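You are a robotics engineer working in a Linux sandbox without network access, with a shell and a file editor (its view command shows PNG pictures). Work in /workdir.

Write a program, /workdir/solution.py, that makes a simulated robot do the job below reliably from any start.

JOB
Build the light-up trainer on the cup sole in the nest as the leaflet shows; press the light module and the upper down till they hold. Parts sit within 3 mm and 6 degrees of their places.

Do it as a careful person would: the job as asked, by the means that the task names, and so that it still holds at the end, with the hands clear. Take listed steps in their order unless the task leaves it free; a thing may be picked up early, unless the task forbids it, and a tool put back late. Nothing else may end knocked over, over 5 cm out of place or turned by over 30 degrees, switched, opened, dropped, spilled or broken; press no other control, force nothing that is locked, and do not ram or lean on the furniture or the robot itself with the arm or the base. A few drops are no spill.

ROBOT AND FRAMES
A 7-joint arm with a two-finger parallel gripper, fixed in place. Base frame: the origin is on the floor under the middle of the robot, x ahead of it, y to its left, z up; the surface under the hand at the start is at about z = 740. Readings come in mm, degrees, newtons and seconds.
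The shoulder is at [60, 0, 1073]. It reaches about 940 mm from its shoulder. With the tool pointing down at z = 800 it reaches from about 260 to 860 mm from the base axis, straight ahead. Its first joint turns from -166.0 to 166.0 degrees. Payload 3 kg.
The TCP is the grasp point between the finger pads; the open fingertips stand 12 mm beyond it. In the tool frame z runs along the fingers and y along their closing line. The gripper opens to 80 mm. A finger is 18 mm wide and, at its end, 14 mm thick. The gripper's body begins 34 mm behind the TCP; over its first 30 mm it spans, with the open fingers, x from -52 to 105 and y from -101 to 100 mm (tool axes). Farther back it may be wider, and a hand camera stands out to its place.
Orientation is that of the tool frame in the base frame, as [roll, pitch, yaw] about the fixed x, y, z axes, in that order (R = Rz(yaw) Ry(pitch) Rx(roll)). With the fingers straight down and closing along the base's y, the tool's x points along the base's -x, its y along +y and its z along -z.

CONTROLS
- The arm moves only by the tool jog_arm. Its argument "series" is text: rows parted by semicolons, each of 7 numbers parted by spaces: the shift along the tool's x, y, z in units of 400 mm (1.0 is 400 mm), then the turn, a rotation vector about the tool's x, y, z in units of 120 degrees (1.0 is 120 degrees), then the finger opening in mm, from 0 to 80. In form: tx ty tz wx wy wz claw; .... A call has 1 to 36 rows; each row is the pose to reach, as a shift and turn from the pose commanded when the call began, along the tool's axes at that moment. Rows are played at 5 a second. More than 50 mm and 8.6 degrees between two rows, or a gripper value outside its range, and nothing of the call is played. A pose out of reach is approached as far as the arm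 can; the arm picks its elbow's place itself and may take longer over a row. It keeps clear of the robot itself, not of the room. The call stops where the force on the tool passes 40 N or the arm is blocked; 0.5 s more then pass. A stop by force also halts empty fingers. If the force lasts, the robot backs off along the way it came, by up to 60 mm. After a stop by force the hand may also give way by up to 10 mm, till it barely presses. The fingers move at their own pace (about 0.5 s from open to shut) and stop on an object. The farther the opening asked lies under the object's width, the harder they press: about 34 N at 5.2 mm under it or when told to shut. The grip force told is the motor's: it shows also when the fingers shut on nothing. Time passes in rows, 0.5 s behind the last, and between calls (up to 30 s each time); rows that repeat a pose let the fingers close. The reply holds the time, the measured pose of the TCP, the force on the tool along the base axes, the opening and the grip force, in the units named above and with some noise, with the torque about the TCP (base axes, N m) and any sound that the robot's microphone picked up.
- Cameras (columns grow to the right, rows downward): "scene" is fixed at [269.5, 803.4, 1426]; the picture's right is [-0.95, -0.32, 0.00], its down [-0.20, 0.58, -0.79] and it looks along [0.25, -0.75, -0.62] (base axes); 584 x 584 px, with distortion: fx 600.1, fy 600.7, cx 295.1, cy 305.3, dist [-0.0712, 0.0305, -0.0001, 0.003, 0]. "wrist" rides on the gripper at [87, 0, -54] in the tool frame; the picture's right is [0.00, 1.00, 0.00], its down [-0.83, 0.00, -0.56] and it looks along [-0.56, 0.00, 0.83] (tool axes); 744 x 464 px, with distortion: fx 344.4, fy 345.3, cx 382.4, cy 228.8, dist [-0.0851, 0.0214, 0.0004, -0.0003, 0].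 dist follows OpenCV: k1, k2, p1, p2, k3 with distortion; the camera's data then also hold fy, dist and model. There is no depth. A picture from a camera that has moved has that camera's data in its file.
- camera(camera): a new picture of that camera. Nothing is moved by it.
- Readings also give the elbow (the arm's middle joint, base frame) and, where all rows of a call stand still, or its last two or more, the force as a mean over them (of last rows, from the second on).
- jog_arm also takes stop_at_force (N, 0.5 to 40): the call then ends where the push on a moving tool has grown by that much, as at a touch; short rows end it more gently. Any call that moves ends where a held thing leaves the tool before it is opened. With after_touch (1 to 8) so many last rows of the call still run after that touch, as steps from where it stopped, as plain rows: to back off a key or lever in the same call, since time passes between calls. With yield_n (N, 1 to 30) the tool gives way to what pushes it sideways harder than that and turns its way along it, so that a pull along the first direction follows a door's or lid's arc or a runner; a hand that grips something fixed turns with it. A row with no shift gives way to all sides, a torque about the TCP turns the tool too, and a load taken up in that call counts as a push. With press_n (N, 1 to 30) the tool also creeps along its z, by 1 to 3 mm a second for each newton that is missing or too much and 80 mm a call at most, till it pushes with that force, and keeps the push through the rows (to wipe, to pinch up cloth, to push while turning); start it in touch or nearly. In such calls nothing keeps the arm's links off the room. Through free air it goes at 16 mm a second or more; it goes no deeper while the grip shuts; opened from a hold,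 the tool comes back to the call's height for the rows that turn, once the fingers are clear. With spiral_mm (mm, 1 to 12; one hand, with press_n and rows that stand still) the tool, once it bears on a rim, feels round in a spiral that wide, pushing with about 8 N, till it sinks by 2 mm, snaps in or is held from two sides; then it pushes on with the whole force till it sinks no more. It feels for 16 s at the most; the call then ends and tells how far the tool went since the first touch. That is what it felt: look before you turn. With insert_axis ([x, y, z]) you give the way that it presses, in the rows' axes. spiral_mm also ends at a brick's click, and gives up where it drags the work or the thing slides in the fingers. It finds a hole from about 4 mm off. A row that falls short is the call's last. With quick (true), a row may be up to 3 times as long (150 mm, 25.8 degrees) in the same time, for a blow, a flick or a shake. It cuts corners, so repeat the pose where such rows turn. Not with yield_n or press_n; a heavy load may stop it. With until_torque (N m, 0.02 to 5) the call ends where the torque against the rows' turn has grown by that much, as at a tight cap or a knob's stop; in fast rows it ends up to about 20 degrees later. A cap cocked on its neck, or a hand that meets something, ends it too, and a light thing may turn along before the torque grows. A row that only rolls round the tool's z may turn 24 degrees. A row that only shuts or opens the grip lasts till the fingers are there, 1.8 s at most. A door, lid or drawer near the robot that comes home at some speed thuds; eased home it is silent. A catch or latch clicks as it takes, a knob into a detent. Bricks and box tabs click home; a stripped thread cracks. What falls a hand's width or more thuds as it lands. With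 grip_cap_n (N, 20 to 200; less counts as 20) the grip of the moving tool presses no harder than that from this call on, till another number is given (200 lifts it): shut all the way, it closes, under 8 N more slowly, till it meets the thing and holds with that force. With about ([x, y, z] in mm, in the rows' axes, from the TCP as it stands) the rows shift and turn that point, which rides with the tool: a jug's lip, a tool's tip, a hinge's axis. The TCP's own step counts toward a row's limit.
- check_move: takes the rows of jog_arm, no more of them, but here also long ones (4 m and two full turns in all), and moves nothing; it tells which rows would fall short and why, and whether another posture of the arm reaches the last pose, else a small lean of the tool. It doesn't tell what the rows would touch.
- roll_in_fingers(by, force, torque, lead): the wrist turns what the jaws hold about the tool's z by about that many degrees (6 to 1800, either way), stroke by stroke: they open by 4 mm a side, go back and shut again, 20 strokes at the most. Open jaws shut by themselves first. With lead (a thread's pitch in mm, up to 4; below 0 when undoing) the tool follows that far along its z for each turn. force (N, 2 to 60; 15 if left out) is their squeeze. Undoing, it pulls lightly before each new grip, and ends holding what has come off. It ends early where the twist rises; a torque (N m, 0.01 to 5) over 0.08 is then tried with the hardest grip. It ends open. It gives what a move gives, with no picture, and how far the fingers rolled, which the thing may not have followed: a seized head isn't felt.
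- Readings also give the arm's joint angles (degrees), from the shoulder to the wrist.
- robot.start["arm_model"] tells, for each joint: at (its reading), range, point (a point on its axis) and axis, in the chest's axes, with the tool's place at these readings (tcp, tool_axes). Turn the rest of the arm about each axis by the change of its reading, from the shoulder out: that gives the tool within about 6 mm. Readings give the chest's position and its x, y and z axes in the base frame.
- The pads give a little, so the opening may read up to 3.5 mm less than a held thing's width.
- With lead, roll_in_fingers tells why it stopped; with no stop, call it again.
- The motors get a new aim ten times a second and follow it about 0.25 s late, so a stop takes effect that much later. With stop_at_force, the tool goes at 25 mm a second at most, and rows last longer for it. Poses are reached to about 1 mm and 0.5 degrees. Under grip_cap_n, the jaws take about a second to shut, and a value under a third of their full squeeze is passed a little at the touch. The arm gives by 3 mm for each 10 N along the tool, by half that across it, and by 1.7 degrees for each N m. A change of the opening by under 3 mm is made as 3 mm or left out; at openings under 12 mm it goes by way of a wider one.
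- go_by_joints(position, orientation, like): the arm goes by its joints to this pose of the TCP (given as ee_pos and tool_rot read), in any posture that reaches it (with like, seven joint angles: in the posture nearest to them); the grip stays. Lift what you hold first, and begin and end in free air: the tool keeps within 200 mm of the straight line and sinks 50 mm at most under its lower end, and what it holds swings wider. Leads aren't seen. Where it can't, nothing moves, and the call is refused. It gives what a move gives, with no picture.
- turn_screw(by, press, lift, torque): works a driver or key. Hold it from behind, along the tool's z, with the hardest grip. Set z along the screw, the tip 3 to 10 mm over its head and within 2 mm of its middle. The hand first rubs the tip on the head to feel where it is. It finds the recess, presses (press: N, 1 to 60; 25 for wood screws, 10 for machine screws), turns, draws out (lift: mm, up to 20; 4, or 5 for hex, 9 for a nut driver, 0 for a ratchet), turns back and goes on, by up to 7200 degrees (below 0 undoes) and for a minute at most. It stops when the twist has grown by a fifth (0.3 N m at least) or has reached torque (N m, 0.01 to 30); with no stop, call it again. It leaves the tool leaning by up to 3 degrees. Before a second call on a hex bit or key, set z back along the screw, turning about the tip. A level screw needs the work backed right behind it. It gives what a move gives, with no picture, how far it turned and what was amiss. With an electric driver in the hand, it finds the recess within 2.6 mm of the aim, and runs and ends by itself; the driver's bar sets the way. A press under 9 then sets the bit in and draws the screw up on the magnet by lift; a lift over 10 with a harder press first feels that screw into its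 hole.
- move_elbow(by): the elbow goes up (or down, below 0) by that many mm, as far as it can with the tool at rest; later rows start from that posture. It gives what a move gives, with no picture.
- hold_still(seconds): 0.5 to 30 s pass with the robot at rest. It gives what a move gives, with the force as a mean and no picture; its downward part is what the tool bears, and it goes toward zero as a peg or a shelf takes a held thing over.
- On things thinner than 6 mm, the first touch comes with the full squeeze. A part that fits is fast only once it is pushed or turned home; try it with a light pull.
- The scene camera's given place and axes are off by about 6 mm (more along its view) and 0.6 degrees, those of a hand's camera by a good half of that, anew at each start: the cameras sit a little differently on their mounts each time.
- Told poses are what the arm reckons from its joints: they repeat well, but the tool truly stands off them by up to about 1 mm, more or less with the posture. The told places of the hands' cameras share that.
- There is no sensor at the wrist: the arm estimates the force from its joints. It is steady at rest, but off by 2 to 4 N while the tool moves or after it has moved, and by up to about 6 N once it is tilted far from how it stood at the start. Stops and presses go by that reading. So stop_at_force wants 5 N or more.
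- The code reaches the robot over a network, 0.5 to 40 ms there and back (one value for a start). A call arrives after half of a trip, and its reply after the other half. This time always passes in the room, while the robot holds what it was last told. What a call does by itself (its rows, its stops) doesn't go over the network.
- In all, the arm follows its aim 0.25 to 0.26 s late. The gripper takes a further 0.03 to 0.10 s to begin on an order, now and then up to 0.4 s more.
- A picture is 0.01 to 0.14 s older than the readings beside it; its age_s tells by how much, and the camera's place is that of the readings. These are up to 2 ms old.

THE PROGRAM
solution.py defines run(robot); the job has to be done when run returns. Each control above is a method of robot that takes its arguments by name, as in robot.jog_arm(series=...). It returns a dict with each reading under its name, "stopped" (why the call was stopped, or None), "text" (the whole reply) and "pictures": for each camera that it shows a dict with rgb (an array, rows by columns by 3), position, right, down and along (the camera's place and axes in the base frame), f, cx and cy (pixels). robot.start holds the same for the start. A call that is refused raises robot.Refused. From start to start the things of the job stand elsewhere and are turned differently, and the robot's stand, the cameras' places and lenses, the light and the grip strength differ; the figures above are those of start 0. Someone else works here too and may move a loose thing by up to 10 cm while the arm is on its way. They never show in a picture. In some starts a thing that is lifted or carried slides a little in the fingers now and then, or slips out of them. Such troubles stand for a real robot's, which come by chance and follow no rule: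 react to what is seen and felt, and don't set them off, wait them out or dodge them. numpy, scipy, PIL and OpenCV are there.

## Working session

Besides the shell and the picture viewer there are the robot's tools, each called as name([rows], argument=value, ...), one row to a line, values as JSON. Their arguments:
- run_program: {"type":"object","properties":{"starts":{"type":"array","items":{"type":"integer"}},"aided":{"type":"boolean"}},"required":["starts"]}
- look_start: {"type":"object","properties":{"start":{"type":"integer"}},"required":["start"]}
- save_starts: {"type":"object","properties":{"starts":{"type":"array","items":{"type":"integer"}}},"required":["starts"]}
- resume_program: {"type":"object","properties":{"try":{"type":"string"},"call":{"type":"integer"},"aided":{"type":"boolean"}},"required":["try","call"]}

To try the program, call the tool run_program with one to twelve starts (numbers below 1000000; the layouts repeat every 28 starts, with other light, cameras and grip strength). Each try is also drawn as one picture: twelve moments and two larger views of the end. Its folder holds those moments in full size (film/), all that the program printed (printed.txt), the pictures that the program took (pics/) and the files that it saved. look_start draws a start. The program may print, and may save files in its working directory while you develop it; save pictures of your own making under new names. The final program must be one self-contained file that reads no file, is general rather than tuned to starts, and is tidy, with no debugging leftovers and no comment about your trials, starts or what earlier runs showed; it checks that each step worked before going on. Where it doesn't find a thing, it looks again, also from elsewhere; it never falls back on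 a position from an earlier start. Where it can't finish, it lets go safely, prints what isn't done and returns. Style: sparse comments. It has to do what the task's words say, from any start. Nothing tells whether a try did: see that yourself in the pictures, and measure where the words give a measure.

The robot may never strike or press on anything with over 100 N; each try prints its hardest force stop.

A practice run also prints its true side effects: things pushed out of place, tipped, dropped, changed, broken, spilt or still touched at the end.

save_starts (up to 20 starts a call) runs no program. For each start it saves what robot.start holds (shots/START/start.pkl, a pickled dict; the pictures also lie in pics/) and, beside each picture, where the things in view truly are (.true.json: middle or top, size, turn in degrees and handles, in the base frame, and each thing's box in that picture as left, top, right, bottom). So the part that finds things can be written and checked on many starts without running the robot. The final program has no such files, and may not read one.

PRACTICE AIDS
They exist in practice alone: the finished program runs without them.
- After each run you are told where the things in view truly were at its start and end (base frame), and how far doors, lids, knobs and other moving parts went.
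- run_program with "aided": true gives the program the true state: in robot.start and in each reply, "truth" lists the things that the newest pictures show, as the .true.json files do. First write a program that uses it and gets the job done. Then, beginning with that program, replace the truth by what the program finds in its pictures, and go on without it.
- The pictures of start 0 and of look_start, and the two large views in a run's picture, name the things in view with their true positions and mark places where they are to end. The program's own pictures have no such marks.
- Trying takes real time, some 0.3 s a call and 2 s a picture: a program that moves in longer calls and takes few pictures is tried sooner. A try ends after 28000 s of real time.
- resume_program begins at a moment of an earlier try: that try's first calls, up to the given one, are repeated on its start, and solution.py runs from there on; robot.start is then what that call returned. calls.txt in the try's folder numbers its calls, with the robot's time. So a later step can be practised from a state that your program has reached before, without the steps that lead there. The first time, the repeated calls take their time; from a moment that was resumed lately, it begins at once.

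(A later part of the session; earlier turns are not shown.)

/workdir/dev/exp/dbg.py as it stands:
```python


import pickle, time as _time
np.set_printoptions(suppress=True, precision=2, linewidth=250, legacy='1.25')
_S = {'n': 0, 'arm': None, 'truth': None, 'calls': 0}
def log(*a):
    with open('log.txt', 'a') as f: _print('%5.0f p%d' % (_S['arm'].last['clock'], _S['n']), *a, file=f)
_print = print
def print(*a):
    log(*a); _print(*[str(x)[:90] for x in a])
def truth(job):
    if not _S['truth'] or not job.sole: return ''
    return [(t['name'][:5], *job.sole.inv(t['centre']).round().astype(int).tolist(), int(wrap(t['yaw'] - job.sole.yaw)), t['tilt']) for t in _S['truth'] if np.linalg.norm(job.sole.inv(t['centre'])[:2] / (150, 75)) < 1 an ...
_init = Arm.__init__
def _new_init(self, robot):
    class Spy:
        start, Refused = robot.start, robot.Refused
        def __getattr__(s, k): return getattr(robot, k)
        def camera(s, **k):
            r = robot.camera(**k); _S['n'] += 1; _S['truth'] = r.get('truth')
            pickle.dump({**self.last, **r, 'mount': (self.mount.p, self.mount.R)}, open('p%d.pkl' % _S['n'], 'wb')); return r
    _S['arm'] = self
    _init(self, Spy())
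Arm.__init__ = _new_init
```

```bash
cd /workdir; cat dev/mk.sh; wc -l dev/src/*.py dev/exp/dbg.py; cat dev/src/00_base.py dev/src/10_models.py
```

```text
#!/bin/bash
# usage: mk.sh final | mk.sh [extra files]
cd /workdir
if [ "$1" = final ]; then cat dev/src/*.py | grep -v '#D$' > solution.py; else cat dev/src/*.py dev/exp/dbg.py "$@" > solution.py; fi
python -m py_compile solution.py && wc -l solution.py
  172 dev/src/00_base.py
  123 dev/src/10_models.py
  445 dev/src/20_vision.py
  190 dev/src/30_arm.py
   75 dev/src/40_bench.py
   75 dev/src/50_grips.py
  471 dev/src/60_job.py
   24 dev/exp/dbg.py
 1575 total
"""Builds the light-up trainer on the cup sole in the nest. Units: mm, degrees, newtons."""
from contextlib import suppress
from copy import copy
from functools import cache, partial
from itertools import combinations, product

import cv2
import numpy as np
from scipy.ndimage import map_coordinates
from scipy.spatial import ConvexHull
from scipy.spatial.transform import Rotation

# ---------------------------------------------------------------- geometry

TABLE = 740.0
DOWN = np.diag([-1.0, 1.0, -1.0])
UP = np.array([0.0, 0.0, 1.0])


def vec(*a):
    return np.array(a, float)


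def unit(a):
    return a / np.linalg.norm(a, axis=-1, keepdims=True)


def turn(w):
    return Rotation.from_rotvec(w, degrees=True).as_matrix()


def rotvec(R):
    return Rotation.from_matrix(R).as_rotvec(degrees=True)


def rx(a):
    return turn([a, 0, 0])


def ry(a):
    return turn([0, a, 0])


def rz(a):
    return turn([0, 0, a])


def wrap(a, period=360.0):
    return (a + period / 2) % period - period / 2


def heading(v):
    return np.degrees(np.arctan2(v[1], v[0]))


class Pose:
    def __init__(self, p=(0, 0, 0), R=np.eye(3)):
        self.p, self.R = np.array(p, float), np.array(R, float)

    def __call__(self, points):
        return np.asarray(points, float) @ self.R.T + self.p

    def __matmul__(self, other):
        return Pose(self(other.p), self.R @ other.R)

    def __add__(self, shift):
        return Pose(self.p + shift, self.R)

    def __sub__(self, shift):
        return Pose(self.p - shift, self.R)

    def __repr__(self):
        return '(%.1f %.1f %.1f | %.1f %.1f %.1f)' % (*self.p, *Rotation.from_matrix(self.R).as_euler('xyz', True))

    @property
    def inv(self):
        return Pose(-self.p @ self.R, self.R.T)

    @property
    def yaw(self):
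        return heading(self.R[:, 0])

    @property
    def tilt(self):
        return np.degrees(np.arccos(np.clip(self.R[2, 2], -1, 1)))

    def moved(self, d):
        """Shifted by d[:3] and turned about its own origin by d[3:], both in the outer frame."""
        return Pose(self.p + d[:3], turn(d[3:]) @ self.R)

    def gap(self, other):
        return np.linalg.norm(self.p - other.p), np.linalg.norm(rotvec(self.R.T @ other.R))


def flat(x, y, z, yaw):
    return Pose((x, y, z), rz(yaw))


def lift(xy, z):
    return np.c_[xy, np.broadcast_to(z, len(xy))]


def disc(r, n=32):
    a = np.arange(n) * 2 * np.pi / n
    return r * np.c_[np.cos(a), np.sin(a)]


def rounded(length, width, r, n=4):
    a = np.linspace(0, np.pi / 2, n)
    corners = [(1, 1), (-1, 1), (-1, -1), (1, -1)]
    return np.vstack([vec(*c) * vec(length / 2 - r, width / 2 - r)
                      + r * np.c_[np.cos(a + k * np.pi / 2), np.sin(a + k * np.pi / 2)]
                      for k, c in enumerate(corners)])


def grown(outline, by):
    """A counter-clockwise outline with each side moved outward."""
    side = unit(np.roll(outline, -1, 0) - outline)
    n = np.c_[side[:, 1], -side[:, 0]]
    m = n + np.roll(n, 1, 0)
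    return outline + by * m / np.sum(m * n, 1, keepdims=True)


def along(outline, spacing):
    """Evenly spaced points of a closed outline, and its direction at each."""
    ring = np.vstack([outline, outline[:1]])
    s = np.r_[0, np.cumsum(np.linalg.norm(np.diff(ring, axis=0), axis=1))]
    n = int(s[-1] / spacing)
    at = (np.arange(n) + 0.5) * s[-1] / n
    k = np.searchsorted(s, at) - 1
    side = unit(ring[k + 1] - ring[k])
    return ring[k] + side * (at - s[k])[:, None], side


def box(x0, x1, y0, y1, z0, z1):
    return vec(*[(x, y, z) for x in (x0, x1) for y in (y0, y1) for z in (z0, z1)])


def slab(outline, z0, z1):
    return np.vstack([lift(outline, z0), lift(outline, z1)])


class Solid:
    """A convex body."""

    def __init__(self, points, planes=None):
        if planes is None:
            shell = ConvexHull(points)
            points, planes = points[shell.vertices], np.unique(shell.equations.round(3), axis=0)
        self.points, self.planes = points, planes
        self.low, self.high = points.min(0), points.max(0)

    def at(self, pose):
        n = self.planes[:, :3] @ pose.R.T
        return Solid(pose(self.points), np.c_[n, self.planes[:, 3] - n @ pose.p])

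    def beyond(self, points):
        return (points @ self.planes[:, :3].T + self.planes[:, 3]).min(0).max()


def clearance(these, those, enough=30.0):
    """A lower bound of the least distance between two lists of solids, up to `enough`."""
    if not these or not those:
        return enough
    low, high = np.array([b.low for b in those]), np.array([b.high for b in those])
    for a in these:
        apart = np.maximum(low - a.high, a.low - high).max(1)
        for k in np.flatnonzero(apart < enough):
            enough = min(enough, max(apart[k], a.beyond(those[k].points), those[k].beyond(a.points)))
    return enough


# ---------------------------------------------------------------- the kit
# The sole's frame: x to the toe, z up, origin on the floor inside the cup.
# Each part's frame has its origin under its middle and lies like the sole's once it is fitted.

FLOOR = 21.6
RIM = 22.0
HEIGHT = 15.0
POCKET_DEPTH = 6.6
MIDSOLE_THICKNESS = 8.0
UPPER_HEIGHT = 115.0
WALL = vec((-108, 0), (-106, -9), (-100, -17), (-90, -23.5), (-80, -27), (-60, -31), (-40, -34), (-20, -36.5),
           (0, -39), (30, -41), (50, -39.6), (70, -34), (90, -24), (100, -17), (108, -6), (110, 5), (107, 17),
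           (100, 27.6), (90, 34), (70, 41), (50, 42.4), (30, 42), (0, 39.5), (-20, 37), (-40, 34), (-60, 31.5),
           (-80, 27), (-90, 23.5), (-100, 17), (-106, 9))

# Colours: a range of hue and the least saturation.
RED, ORANGE, YELLOW, GREEN = (-24, 12, 0.33), (13, 34, 0.45), (41, 58, 0.56), (90, 140, 0.25)
MINT, BLUE, PURPLE, PINK, TAN = (148, 182, 0.4), (195, 228, 0.36), (245, 280, 0.33), (300, 345, 0.25), (30, 50, 0.33)
DARK, PALE = 'dark', 'pale'


class Patch:
    """A convex piece of one colour. With `faces`, it shows from that side only."""

    def __init__(self, colour, points, faces=None):
        self.colour, self.points, self.faces = colour, points, faces
        self.middle = (points.min(0) + points.max(0)) / 2
        self.samples = np.vstack([points.mean(0) + (points - points.mean(0)) * k for k in (0.3, 0.6, 0.85)])

    def shows(self, pose, eye):
        return self.faces is None or unit(pose.inv(eye.p) - self.middle) @ self.faces > 0.3


class Kind:
    """A kind of part. `rests` are the ways it can lie on a level, `period` the turn that maps it onto itself."""

    def __init__(self, name, points, patches, rests, period=360):
        self.name, self.points, self.patches, self.rests, self.period = name, points, patches, rests, period
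        self.solid = Solid(points)
        self.middle = (points.min(0) + points.max(0)) / 2
        self.small = np.ptp(points[:, 0]) < 100
        self.main = np.vstack([patch.points for patch in patches if patch.faces is None])
        self.marks = [patch for patch in patches if patch.faces is not None]
        self.radius = np.linalg.norm(self.main - self.main.mean(0), axis=1).max()


def small_kind(name, colour, outline, period, tipped, marks=()):
    inner = grown(outline, -0.8)
    points = np.vstack([lift(inner, 0.0), slab(outline, 0.8, HEIGHT - 0.8), lift(inner, HEIGHT)])
    rests = [Pose(-UP * (points @ R.T)[:, 2].min(), R) for R in [np.eye(3), *tipped]]
    kind = Kind(name, points, [Patch(colour, points), *marks], rests, period)
    kind.outline = outline
    return kind


def midsole_kind():
    fore = vec((9.5, -20.1), (25.2, -39.1), (45.1, -38.4), (60.2, -35.6), (75.2, -30.6), (91.4, -22.7), (100.2, -15.7),
               (105, -9.3), (107.6, -1.8), (108, 9.4), (105.5, 17.9), (100.8, 24.9), (96.7, 28.7), (88.3, 33.7),
               (79.5, 36.9), (66, 39.9), (53.7, 41.2), (40.3, 41.3), (25.8, 40.2), (9.5, 20.5))
    heel = vec((-32.8, 20.5), (-42.8, 31.6), (-65.8, 28.7), (-81.9, 25), (-93.3, 20.1), (-100.8, 14.5), (-105.4, 6.9),
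               (-106.3, -1), (-104.7, -8.1), (-99.4, -15.4), (-91, -20.8), (-76.6, -25.9), (-61.7, -28.8),
               (-43.1, -30.8), (-32.8, -20.1))
    waist = vec((-32.8, -20.1), (9.5, -20.1), (9.5, 20.5), (-32.8, 20.5))
    patches = [Patch(BLUE, slab(piece, 0.5, MIDSOLE_THICKNESS)) for piece in (waist, fore, heel)]
    return Kind('midsole', np.vstack([p.points for p in patches]), patches, [Pose()])


def upper_kind():
    cone = np.vstack([lift(rounded(61, 33, 13) + (-63.5, 0), 97.0), lift(rounded(58, 31.6, 13) + CONE, UPPER_HEIGHT)])
    toe = vec((56, -32, 33), (74, -31, 28), (90, -21, 30), (102, -10, 31), (106, 6, 31), (101, 20, 31), (89, 32, 28),
              (81, 35, 28), (58, 36, 33), (59, -14, 45), (58, 19, 44), (85, 5, 41))
    side = vec((-65, 30, 3), (-11, 37, 1), (30, 42, 1), (55, 42, 3), (55, 42, 25), (0, 38, 32), (-65, 32, 40))
    patches = [Patch(MINT, cone), Patch(PINK, side, vec(0, 1, 0)), Patch(PINK, side * (1, -0.96, 1), vec(0, -1, 0)),
               Patch(DARK, toe, UP), Patch(TAN, slab(grown(WALL, -2), 0, 3), -UP)]
    body = np.vstack([slab(WALL[::2], 0, 28), slab(rounded(80, 48, 20, 3) + (-62, 0), 60, 100), toe])
    lying = [Pose(40.5 * UP, ry(-5.4) @ rx(roll)) for roll in (96, -96)]
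    kind = Kind('lasted upper', np.vstack([body, cone]), patches, [Pose(), *lying])
    kind.body = Solid(body)
    return kind


CONE = vec(-64, 0)
HEEL_POD = small_kind('heel pod', ORANGE, disc(10), 0, [rx(90)])
FORE_POD = small_kind('forefoot pod', GREEN, disc(10), 0, [rx(90)])
BAR = small_kind('light bar', RED, rounded(30, 8, 1.5), 180, [rx(90), ry(90)])
MODULE = small_kind('light module', DARK, rounded(28, 22, 2.5), 180, [rx(90), ry(90)],
                    [Patch(PALE, lift(disc(7.5), HEIGHT), UP)])
ARCH = small_kind('arch support', PURPLE, rounded(18, 48, 4.5), 180, [ry(90)])
TOE_PAD = small_kind('toe pad', YELLOW, vec((-11, -20.5), (-9.5, -21.7), (3, -20), (11, -9), (11, 9), (3, 20),
                                            (-9.5, 21.7), (-11, 20.5)), 360, [ry(-90), ry(90)])
MIDSOLE, UPPER = midsole_kind(), upper_kind()
KINDS = [UPPER, MIDSOLE, HEEL_POD, BAR, MODULE, ARCH, FORE_POD, TOE_PAD]


class Pocket:
    """A place for a small part. The hand stands turned by `yaw` and shifted by `off` to keep clear of the wall."""

    def __init__(self, kind, x, y, yaw=90, off=(0, 0)):
        self.kind, self.seat, self.yaw, self.off = kind, Pose((x, y, -POCKET_DEPTH)), yaw, vec(*off)
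        self.outline = grown(kind.outline, 0.5 if kind.period else 0.42) + (x, y)


POCKETS = [Pocket(HEEL_POD, -89.1, 0, 0, (8, 0)), Pocket(HEEL_POD, -64, 15.5, 105), Pocket(HEEL_POD, -64, -15.5, 75),
           Pocket(BAR, -27, 25, off=(0, -3)), Pocket(BAR, -27, -25, off=(0, 3)), Pocket(MODULE, -29, 0),
           Pocket(ARCH, 9, 0), Pocket(FORE_POD, 44, 20), Pocket(FORE_POD, 44, -16), Pocket(TOE_PAD, 80, 4.1)]
MIDSOLE_SEAT = Pose((0, 0, HEIGHT - POCKET_DEPTH))
UPPER_SEAT = MIDSOLE_SEAT + MIDSOLE_THICKNESS * UP

NEST = [Solid(slab(rounded(296, 138, 8, 2) + (-3, 0), -FLOOR, -12)),
        Solid(slab(rounded(252, 122, 8, 2) + (-2.7, 0), -FLOOR, 0))]
CUP = Solid(slab(grown(WALL, 6.5), -10, RIM))
WALLS = [Solid(slab(np.vstack([WALL[[k - 1, k]], grown(WALL, 6.5)[[k - 1, k]]]), 0, RIM)) for k in range(len(WALL))]

CAMERA = Pose((86.6, 0, -54), ry(-34.2) @ rz(90))


def finger_hulls(width):
    """What the two fingers hide from the hand camera, in the tool frame."""
    pad = box(-9, 9, -1, 14, -6, 12)
    shank = np.vstack([box(-9, 9, 8, 15, -6, -6), box(-11, 11, 6, 27, -45, -26)])
    return [(piece + (0, width / 2, 0)) * (1, side, 1) for piece in (pad, shank) for side in (1, -1)]
```

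```bash
cd /workdir; cat dev/src/20_vision.py
```

```text
# ---------------------------------------------------------------- pictures

def fill(canvas, uv, value=1):
    cv2.fillPoly(canvas, [np.int32(np.clip(uv, -3e4, 3e4) * 16)], value, shift=4)


def hull(uv):
    return cv2.convexHull(np.float32(uv), returnPoints=False)[:, 0]


def dilate(mask, r):
    return cv2.dilate(np.uint8(mask), cv2.getStructuringElement(cv2.MORPH_ELLIPSE, (2 * r + 1,) * 2)) > 0


def inside(outline, points):
    """Signed distance of each point to an outline, positive inside."""
    o = np.float32(outline)
    return np.array([cv2.pointPolygonTest(o, (float(x), float(y)), True) for x, y in np.atleast_2d(points)[:, :2]])


class View:
    """One picture, white-balanced so that the bench top is 1."""

    def __init__(self, reply, camera='wrist', mount=Pose()):
        self.pic = pic = reply['pictures'][camera]
        axes = Rotation.from_matrix(vec(pic['right'], pic['down'], pic['along']).T).as_matrix()
        self.told = Pose(pic['position'], axes)
        self.eye = self.told @ mount
        self.tool = self.told @ CAMERA.inv
        self.focal = vec(pic['f'], pic.get('fy', pic['f']))
        self.centre = vec(pic['cx'], pic['cy'])
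        self.dist = vec(*pic.get('dist', [0] * 5))
        rgb = np.float32(pic['rgb'])
        self.shape = rgb.shape[:2]
        some = rgb[::4, ::4].reshape(-1, 3)
        level = some.mean(1)
        pale = (np.ptp(some, axis=1) < 0.22 * level) & (level >= np.percentile(level, 40))
        white = np.median(some[pale] if pale.sum() > 200 else some, 0)
        self.rgb = cv2.GaussianBlur(rgb / np.float32(white), (0, 0), 0.7)
        self.grey = self.rgb.mean(2)
        self.hue, self.sat, _ = cv2.split(cv2.cvtColor(self.rgb, cv2.COLOR_RGB2HSV))
        self.coloured, self.likeness = cache(self.coloured), cache(self.likeness)
        self.hidden = np.zeros(self.shape, bool)
        if camera == 'wrist':
            self.hidden = dilate(self.cover([self.tool(h) for h in finger_hulls(reply['width'])]),
                                 3 if mount.p.any() else 14)

    def project(self, points, eye=None):
        eye = eye or self.eye
        c = (np.atleast_2d(points) - eye.p) @ eye.R
        depth = np.maximum(c[:, 2], np.hypot(c[:, 0], c[:, 1]) / 2.2 + 1e-6)
        x, y = c[:, 0] / depth, c[:, 1] / depth
        k1, k2, p1, p2, k3 = self.dist
        r = x * x + y * y
        return np.c_[x * k + 2 * p1 * x * y + p2 * (r + 2 * x * x),
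                     y * k + p1 * (r + 2 * y * y) + 2 * p2 * x * y] * self.focal + self.centre

    def rays(self, uv):
        n = (np.atleast_2d(uv) - self.centre) / self.focal
        n = cv2.undistortPoints(n.reshape(-1, 1, 2), np.eye(3), self.dist).reshape(-1, 2)
        return lift(n, 1.0) @ self.eye.R.T

    def on_level(self, uv, z):
        d = self.rays(uv)
        return self.eye.p + d * ((z - self.eye.p[2]) / np.minimum(d[:, 2], -1e-3))[:, None]

    def sees(self, uv, margin=2):
        ok = np.all((uv >= margin) & (uv < vec(*self.shape[::-1]) - 1 - margin), 1)
        k = np.int32(np.round(uv[ok]))
        ok[ok] = ~self.hidden[k[:, 1], k[:, 0]]
        return ok

    def cover(self, solids):
        """The pixels that these convex solids take up."""
        canvas = np.zeros(self.shape, np.uint8)
        for points in solids:
            uv = self.project(points)
            fill(canvas, uv[hull(uv)])
        return canvas > 0

    def without(self, solids, margin=3):
        """This view with what the solids take up left out."""
        view = copy(self)
        view.hidden = self.hidden | dilate(self.cover(solids), margin)
        return view

    def from_above(self, image, frame, half, mm):
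        """The image laid onto the xy plane of a frame; NaN where it isn't seen."""
        x, y = np.meshgrid(*[np.arange(-round(h / mm), round(h / mm) + 1) * mm for h in half])
        uv = np.float32(self.project(frame(lift(np.c_[x.ravel(), y.ravel()], 0.0)))).reshape(*x.shape, 2)
        image = np.where(self.hidden, np.float32(np.nan), np.float32(image))
        return cv2.remap(image, uv, None, cv2.INTER_LINEAR, borderValue=np.nan)

    def coloured(self, colour):
        if colour == DARK:
            return (self.grey < 0.42) & (self.sat < 0.4)
        if colour == PALE:
            return (self.grey > 0.42) & (self.sat < 0.3)
        low, high, least = colour
        return ((self.hue - low) % 360 < high - low) & (self.sat > least) & (self.grey > 0.1)

    def likeness(self, colour):
        """An image that falls off at the outline of a thing of this colour."""
        if colour in (DARK, PALE):
            return np.minimum(self.grey, 0.9) * (1 if colour == PALE else -1)
        middle, half = (colour[0] + colour[1]) / 2, (colour[1] - colour[0]) / 2
        return self.sat * np.clip(1.6 - abs(wrap(self.hue - middle)) / (half + 22), 0, 1)

    def edges(self, image, uv, normal, reach, least):
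        """The steepest fall of the image along each normal."""
        t = np.arange(-reach - 1, reach + 1.01, 0.25)
        at = uv[:, None] + normal[:, None] * t[:, None]
        profile = map_coordinates(image, [at[..., 1], at[..., 0]], order=1, mode='nearest')
        fall, t = profile[:, :-8] - profile[:, 8:], t[4:-4]
        k, top = fall.argmax(1), fall.max(1)
        weight = np.maximum(fall - 0.6 * top[:, None], 0) * (abs(t - t[k, None]) < 2)
        found = uv + normal * ((weight * t).sum(1) / (weight.sum(1) + 1e-9))[:, None]
        return found, (k > 0) & (k < len(t) - 1) & (top > least) & self.sees(found) & self.sees(uv)


def solve(misfit, x, scale, spread, rounds=4):
    """Robust Gauss-Newton. Residuals are weighed against `scale`, and x is drawn to 0 against `spread`."""
    x = np.array(x, float)
    stiff = np.ones(len(x)) / np.square(spread)
    for _ in range(rounds):
        r = misfit(x)
        J = np.array([(misfit(x + step) - r) / 0.01 for step in 0.01 * np.eye(len(x))])
        Jw = J / (scale ** 2 + r * r / 2)
        x -= np.linalg.solve(Jw @ J.T + np.diag(stiff), Jw @ r + stiff * x)
    return x


# ---------------------------------------------------------------- the nest and its pockets

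def nest_candidates(view):
    """Rough poses of dark frames with a pale inside and a pale surround, best first."""
    mm, half = 5.0, 1100
    grey = view.from_above(view.grey, flat(0, 0, TABLE + FLOOR, 0), (half, half), mm)
    seen = np.isfinite(grey)
    dark = np.where(seen, np.clip((0.66 - np.nan_to_num(grey)) / 0.16, 0, 1), 0.4).astype(np.float32)
    best, turned = np.full(dark.shape, -9.0), np.zeros(dark.shape)
    for yaw in range(0, 180, 6):
        kernel = np.zeros((81, 81), np.float32)
        for outline, zone in ((rounded(350, 200, 40), 1), (rounded(310, 160, 20), 0), (rounded(264, 128, 6), 2),
                              (rounded(232, 92, 40), 0), (rounded(190, 60, 28), 3)):
            fill(kernel, outline @ rz(yaw)[:2, :2].T / mm + 40, zone)
        kernel = sum(w * (kernel == zone) / np.sum(kernel == zone) for zone, w in ((1, -0.8), (2, 1), (3, -0.6)))
        score = cv2.filter2D(dark, -1, np.float32(kernel))
        turned[score > best] = yaw
        best = np.maximum(best, score)
    found = []
    while len(found) < 3 and best.max() > 0.12:
        row, col = np.unravel_index(best.argmax(), best.shape)
        found.append((best.max(), flat(col * mm - half, row * mm - half, TABLE + FLOOR, turned[row, col])))
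        cv2.circle(best, (int(col), int(row)), 24, -9, -1)
    return found


def match_pockets(view, rough):
    """The pose near a rough one, either way round, at which the pattern of pockets fits best."""
    pattern = np.ones((61, 201), np.float32)
    for pocket in POCKETS:
        fill(pattern, pocket.outline + (100, 30), 0)
    pattern = cv2.GaussianBlur(pattern, (0, 0), 0.8)
    best = (-1, rough)
    for yaw in np.r_[-14:15:2, 166:195:2]:
        frame = rough @ flat(0, 0, 0, yaw)
        grey = np.nan_to_num(view.from_above(view.grey, frame, (145, 75), 1.0), nan=0.6)
        score = cv2.matchTemplate(grey, pattern, cv2.TM_CCOEFF_NORMED)
        row, col = np.unravel_index(score.argmax(), score.shape)
        if score.max() > best[0]:
            best = (score.max(), frame @ flat(col - 45, row - 45, 0, 0))
    return best


def pocket_edges(view, eye, sole, pockets, reach):
    """Model points on the rims of empty pockets, where they show in the picture, and the normals there."""
    points, side = map(np.vstack, zip(*[along(p.outline, 2.5) for p in pockets]))
    points = lift(points, 0.0)
    uv = view.project(sole(points), eye)
    tangent = unit(view.project(sole(points + lift(side, 0.0)), eye) - uv)
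    normal = np.c_[-tangent[:, 1], tangent[:, 0]]
    found, ok = view.edges(-view.grey, uv, normal, reach, 0.045)
    sight = sole.inv(eye.p) - points
    clear = inside(WALL, points + sight * (RIM + 1) / sight[:, 2:]) > 0
    ok &= clear
    return points[ok], found[ok], normal[ok]


def calibrate(views, sole):
    """The hand camera's offset on its mount and the sole's pose, from views all round."""
    def unpack(x):
        return Pose(x[:3], turn(x[3:6])), sole.moved(np.r_[x[6:9], 0, 0, x[9]])

    def misfit(x):
        mount, pose = unpack(x)
        return np.concatenate([np.sum((v.project(pose(P), v.told @ mount) - uv) * n, 1)
                               for v, (P, uv, n) in zip(views, seen)])

    x = np.zeros(10)
    rough = [match_pockets(v, sole)[1] for v in views]
    seen = [pocket_edges(v, v.eye, pose, POCKETS, 5) for v, pose in zip(views, rough)]
    for reach, scale in ((4, 3.0), (2.5, 0.8), (2, 0.4), (2, 0.4)):
        x = solve(misfit, x, scale, (1, 1, 1, 0.15, 0.15, 0.15, 20, 20, 0.2, 5), 6)
        error = np.median(abs(misfit(x)))
        mount, pose = unpack(x)
        seen = [pocket_edges(v, v.told @ mount, pose, POCKETS, reach) for v in views]
    return mount, pose, error


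# ---------------------------------------------------------------- parts

ON_LEVEL = np.eye(6)[[0, 1, 5]]


class Part:
    def __init__(self, kind, pose, score=1.0):
        self.kind, self.pose, self.score = kind, pose, score
        self.solid, self.middle = kind.solid.at(pose), pose(kind.middle)
        self.upright = pose.tilt < 8
        self.on_bench = abs(self.solid.low[2] - TABLE) < (3 if kind.small else 8) and any(
            self.alike(rest.R[2], pose.R[2]) > 0.99 for rest in kind.rests)

    def alike(self, a, b):
        """The cosine between two directions in the part's frame, allowing for its symmetry."""
        if not self.kind.period:
            a, b = [vec(np.hypot(*d[:2]), d[2]) for d in (a, b)]
        return abs(a) @ abs(b) if self.kind.small else a @ b

    def sits_at(self, seat):
        off = seat.inv @ self.pose
        askew = abs(wrap(off.yaw, self.kind.period)) if self.kind.period else 0
        return np.hypot(*off.p[:2]) < 2.6 and abs(off.p[2]) < 3 and off.tilt < 6 and askew < 4.5


def outline_edges(view, patch, pose, reach):
    """Points on a patch's outline, the edges found near them, the normals there, and how many were in sight."""
    uv = view.project(pose(patch.points))
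    a = hull(uv)
    b = np.roll(a, -1)
    s = np.r_[0, np.cumsum(np.linalg.norm(uv[b] - uv[a], axis=1))]
    at = (np.linspace(0, 1, int(np.clip(s[-1] / 2, 24, 160)), endpoint=False) + 0.001) * s[-1]
    k = np.searchsorted(s, at) - 1
    a, b = a[k], b[k]
    points = patch.points[a] + (patch.points[b] - patch.points[a]) * ((at - s[k]) / (s[k + 1] - s[k]))[:, None]
    tangent = unit(uv[b] - uv[a])
    normal = np.c_[tangent[:, 1], -tangent[:, 0]]
    start = view.project(pose(points))
    found, ok = view.edges(view.likeness(patch.colour), start, normal, reach, 0.1)
    return points[ok], found[ok], normal[ok], max(view.sees(start).sum(), 0.4 * len(ok))


def fit(views, kind, pose, free, reaches, spread=30.0):
    """Moves a pose along the free directions till the part's outlines lie on edges; also gives the share that do."""
    def misfit(x):
        moved = pose.moved(x @ free)
        return np.concatenate([np.sum((v.project(moved(P)) - uv) * n, 1) for v, P, uv, n, _ in seen])

    x, share = np.zeros(len(free)), 0.0
    for reach in reaches:
        now = pose.moved(x @ free)
        seen = [(v, *outline_edges(v, patch, now, reach))
                for v in views for patch in kind.patches if patch.shows(now, v.eye)]
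        if sum(len(s[1]) for s in seen) < 10:
            return pose, 0.0
        x = solve(misfit, x, max(0.4, reach / 4), spread, 3)
        share = np.sum(abs(misfit(x)) < (0.8 if kind.small else 2)) / sum(s[-1] for s in seen)
    return pose.moved(x @ free), share


def filled(view, kind, pose):
    """How much of a part's patches has the right colour at this pose, and how much of them is in sight."""
    right, shown = [], []
    for patch in kind.patches:
        if patch.shows(pose, view.eye):
            uv = view.project(pose(patch.samples))
            seen = view.sees(uv)
            col, row = np.int32(np.round(uv[seen])).T
            right.append(view.coloured(patch.colour)[row, col].sum() / len(uv))
            shown.append(seen.mean())
    return sum(right) / max(sum(shown), 1e-9), np.mean(shown)


def overlap(view, blob, points):
    """Intersection over union of a convex solid's outline with a blob of pixels."""
    uv = view.project(points)
    low = np.int32(np.floor(uv.min(0))) - 1
    size = np.int32(np.ceil(uv.max(0))) + 2 - low
    canvas = np.zeros(size[::-1], np.uint8)
    fill(canvas, (uv[hull(uv)] - uv.mean(0)) * (1 - 1.0 / size.mean()) + uv.mean(0) - low)
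    shown = view.sees(np.argwhere(canvas)[:, ::-1] + low, 0).sum()
    k = blob - low
    k = k[np.all((k >= 0) & (k < size), 1)]
    both = canvas[k[:, 1], k[:, 0]].sum()
    return both / (shown + len(blob) - both + 1e-9)


def resting(kind, rest, yaw, point, place):
    """The pose of a part that rests on the bench with one of its points over a place."""
    pose = flat(0, 0, TABLE, yaw) @ rest
    return pose + (place - pose(point)) * (1, 1, 0)


def disc_side(view, pose):
    """A pose of the light module, turned over if its pale disc shows that to be needed."""
    over = pose @ Pose(HEIGHT * UP, rx(180))
    facing, away = (pose, over) if pose.inv(view.eye.p)[2] > HEIGHT / 2 else (over, pose)
    col, row = view.project(facing(lift(disc(4, 8), HEIGHT))).T
    return facing if np.mean(map_coordinates(view.grey, [row, col], order=1, mode='nearest')) > 0.42 else away


def fit_small(view, kind, blob):
    """The resting pose of a small part that best explains a blob of pixels."""
    tries = []
    for n, rest in enumerate(kind.rests):
        place = view.on_level(blob.mean(0), TABLE + rest(kind.middle)[2])[0]
        span = kind.period or (180 if n else 1)
        poses = [resting(kind, rest, yaw, kind.middle, place) for yaw in range(0, span, 10)]
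        fits = np.array([overlap(view, blob, p(kind.points)) for p in poses])
        peaks = [k for k in np.argsort(-fits) if fits[k] >= max(fits[k - 1], fits[(k + 1) % len(fits)])]
        tries += [(fits[k], poses[k]) for k in peaks[:2]]
    parts = []
    for first, pose in tries:
        if first >= max(0.4, max(t[0] for t in tries) - 0.15):
            pose, share = fit([view], kind, disc_side(view, pose) if kind is MODULE else pose, ON_LEVEL, (5, 3, 2))
            score = (overlap(view, blob, pose(kind.points)) + share) / 2
            parts.append(Part(kind, pose, score - (0.06 if pose.tilt > 8 else 0)))
    return max(parts, key=lambda p: p.score, default=None)


def fit_large(view, kind, contour):
    """The resting pose of the midsole or the upper whose first patch best explains a contour."""
    anchor = kind.patches[0].middle if kind is UPPER else kind.middle
    tries = []
    for rest in kind.rests:
        ring = view.on_level(contour, TABLE + rest(anchor)[2])
        place = vec(*cv2.minAreaRect(np.float32(ring[:, :2]))[0], 0)
        tries += [resting(kind, rest, yaw, anchor, place) for yaw in range(0, 360, 8)]
    parts = []
    for pose in sorted(tries, key=lambda p: -np.prod(np.power(filled(view, kind, p), (1, 0.3))))[:4]:
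        pose, share = fit([view], kind, pose, ON_LEVEL, (14, 8, 5, 3))
        right, shown = filled(view, kind, pose)
        parts.append(Part(kind, pose, (right + min(1, share / 0.7)) / 2 * shown ** 0.3))
    return max(parts, key=lambda p: p.score)


def find_parts(view, kind, allowed):
    """All parts of a kind that rest on the bench, at places that allowed(point) accepts."""
    patch = kind.patches[0]
    mask = cv2.morphologyEx(np.uint8(view.coloured(patch.colour) & ~view.hidden), cv2.MORPH_CLOSE, np.ones((3, 3)))
    parts = []
    for contour in cv2.findContours(mask, cv2.RETR_EXTERNAL, cv2.CHAIN_APPROX_SIMPLE)[0]:
        at = view.on_level(contour[:, 0].mean(0), TABLE + 8)[0]
        if cv2.contourArea(contour) < 25 or not allowed(at):
            continue
        canvas = np.zeros(view.shape, np.uint8)
        cv2.drawContours(canvas, [cv2.convexHull(contour) if kind is MODULE else contour], 0, 1, -1)
        blob = np.argwhere(canvas & ~view.hidden)[:, ::-1]
        uv = view.project(patch.points - patch.middle + at)
        size = len(blob) / cv2.contourArea(np.float32(uv[hull(uv)]))
        if not kind.small:
            parts += [fit_large(view, kind, contour[:, 0])] if size > (2 if kind is MIDSOLE else 0.1) else []
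        elif 0.25 < size < 3.5:
            found = [fit_small(view, kind, blob)]
            if size > 1.2 and (not found[0] or found[0].score < 0.6):
                spread = blob - blob.mean(0)
                side = spread @ np.linalg.eigh(spread.T @ spread)[1][:, 1] > 0
                found = [fit_small(view, kind, blob[half]) for half in (side, ~side)]
            parts += found
    return [p for p in parts if p and p.score > (0.5 if kind.small else 0.6)]


def blobs(view, kind):
    """The pixels of each area that has a kind's main colour and is not too large for it."""
    mask = np.uint8(view.coloured(kind.patches[0].colour) & ~view.hidden)
    _, labels, stats, centres = cv2.connectedComponentsWithStats(cv2.morphologyEx(mask, cv2.MORPH_OPEN, np.ones((3, 3))))
    span = 2.6 * kind.radius * view.focal[0] / (view.eye.p[2] - TABLE - 60)
    return [np.argwhere(labels == k)[:, ::-1] for k in range(1, len(stats))
            if stats[k, 4] > 40 and stats[k, 2:4].max() < span]


def crossing(views, pixels):
    """The point nearest to the rays through these pixels, and its distance from the first."""
    rays = [unit(view.rays(uv)[0]) for view, uv in zip(views, pixels)]
    across = [np.eye(3) - np.outer(d, d) for d in rays]
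    point = np.linalg.solve(sum(across), sum(A @ view.eye.p for A, view in zip(across, views)))
    return point, np.linalg.norm(across[0] @ (point - views[0].eye.p))


def fit_anyhow(sightings, kind, place):
    """A part in any attitude that explains a blob in each of several views, by a narrowing random search."""
    def project(view, points, R, p):
        return view.project((points @ R.transpose(0, 2, 1) + p[:, None]).reshape(-1, 3)).reshape(len(p), -1, 2)

    def merit(R, p):
        total = 0
        for view, extents in zip(views, outlines):
            scale = view.focal[0] / np.linalg.norm(place - view.eye.p) * kind.radius / 8
            over = ((project(view, kind.main, R, p) @ compass).max(1) - extents) / scale
            # The part may reach beyond its blob where something stands in front of it.
            total -= np.log1p(np.square(np.where(over > 0, 0.6, 1) * over)).mean(1)
            for mark in kind.marks:
                col, row = project(view, mark.samples, R, p).T
                hit = map_coordinates(np.uint8(view.coloured(mark.colour)), [row, col], order=0).mean(0)
                facing = np.sum(unit(view.eye.p - p - R @ mark.middle) * (R @ mark.faces), 1) > 0.3
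                total += facing * (hit - 0.5)
        return total

    compass, rng, views = disc(1, 16).T, np.random.default_rng(0), [view for view, _ in sightings]
    outlines = [(blob @ compass).max(0) + 0.5 for _, blob in sightings]
    R = Rotation.from_quat(rng.normal(size=(4000, 4))).as_matrix()
    R = R[R[:, 2, 2] > (0.6 if kind is MIDSOLE else -0.5 if kind is UPPER else -1)]
    at = np.tile(place, (len(R), 1))
    anchor = (kind.main.min(0) + kind.main.max(0)) / 2
    for step in 0.8 ** np.arange(16):
        best = np.repeat(np.argsort(-merit(R, at - R @ anchor))[:40], 12)
        shake = step * rng.normal(size=(len(best), 6)) * (np.arange(len(best)) % 12 > 0)[:, None]
        R, at = turn(9 * shake[:, :3]) @ R[best], at[best] + shake[:, 3:] * kind.radius / 9
    over = kind.small and kind is not MODULE and R[0, 2, 2] < 0
    pose = Pose(at[0], R[0] @ rx(180 if over else 0)) @ Pose(-anchor)
    pose, share = fit(views, kind, pose, np.eye(6), (3, 2, 2) if kind.small else (10, 6, 4, 3), 3)
    return Part(kind, pose, (np.mean([filled(view, kind, pose)[0] for view in views]) + share) / 2)


def find_stray(views, kind, allowed):
    """The part of this kind that shows best in views from several sides, however it lies, or None."""
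    seen, places, parts = [(view, blobs(view, kind)) for view in views], [], []
    for (a, these), (b, those) in combinations(seen, 2):
        for one, other in product(these, those):
            place, miss = crossing((a, b), (one.mean(0), other.mean(0)))
            if miss < kind.radius / 4 and -8 < place[2] - TABLE < (100 if kind.small else 170) and allowed(place):
                places.append((min(len(one), len(other)), place))
    for _, place in sorted(places, key=lambda p: -p[0]):
        if len(parts) < 4 and all(np.linalg.norm(place - part.middle) > kind.radius for part in parts):
            sightings = []
            for view, found in seen:
                reach = kind.radius * view.focal[0] / np.linalg.norm(place - view.eye.p)
                near = [blob for blob in found if np.linalg.norm(blob.mean(0) - view.project(place)) < reach]
                sightings += [(view, np.vstack(near))] if near else []
            parts.append(fit_anyhow(sightings, kind, place))
    log('strays', [(p.pose, round(p.score, 2)) for p in parts])  #D
    return max([part for part in parts if part.score > 0.55], key=lambda part: part.score, default=None)
```

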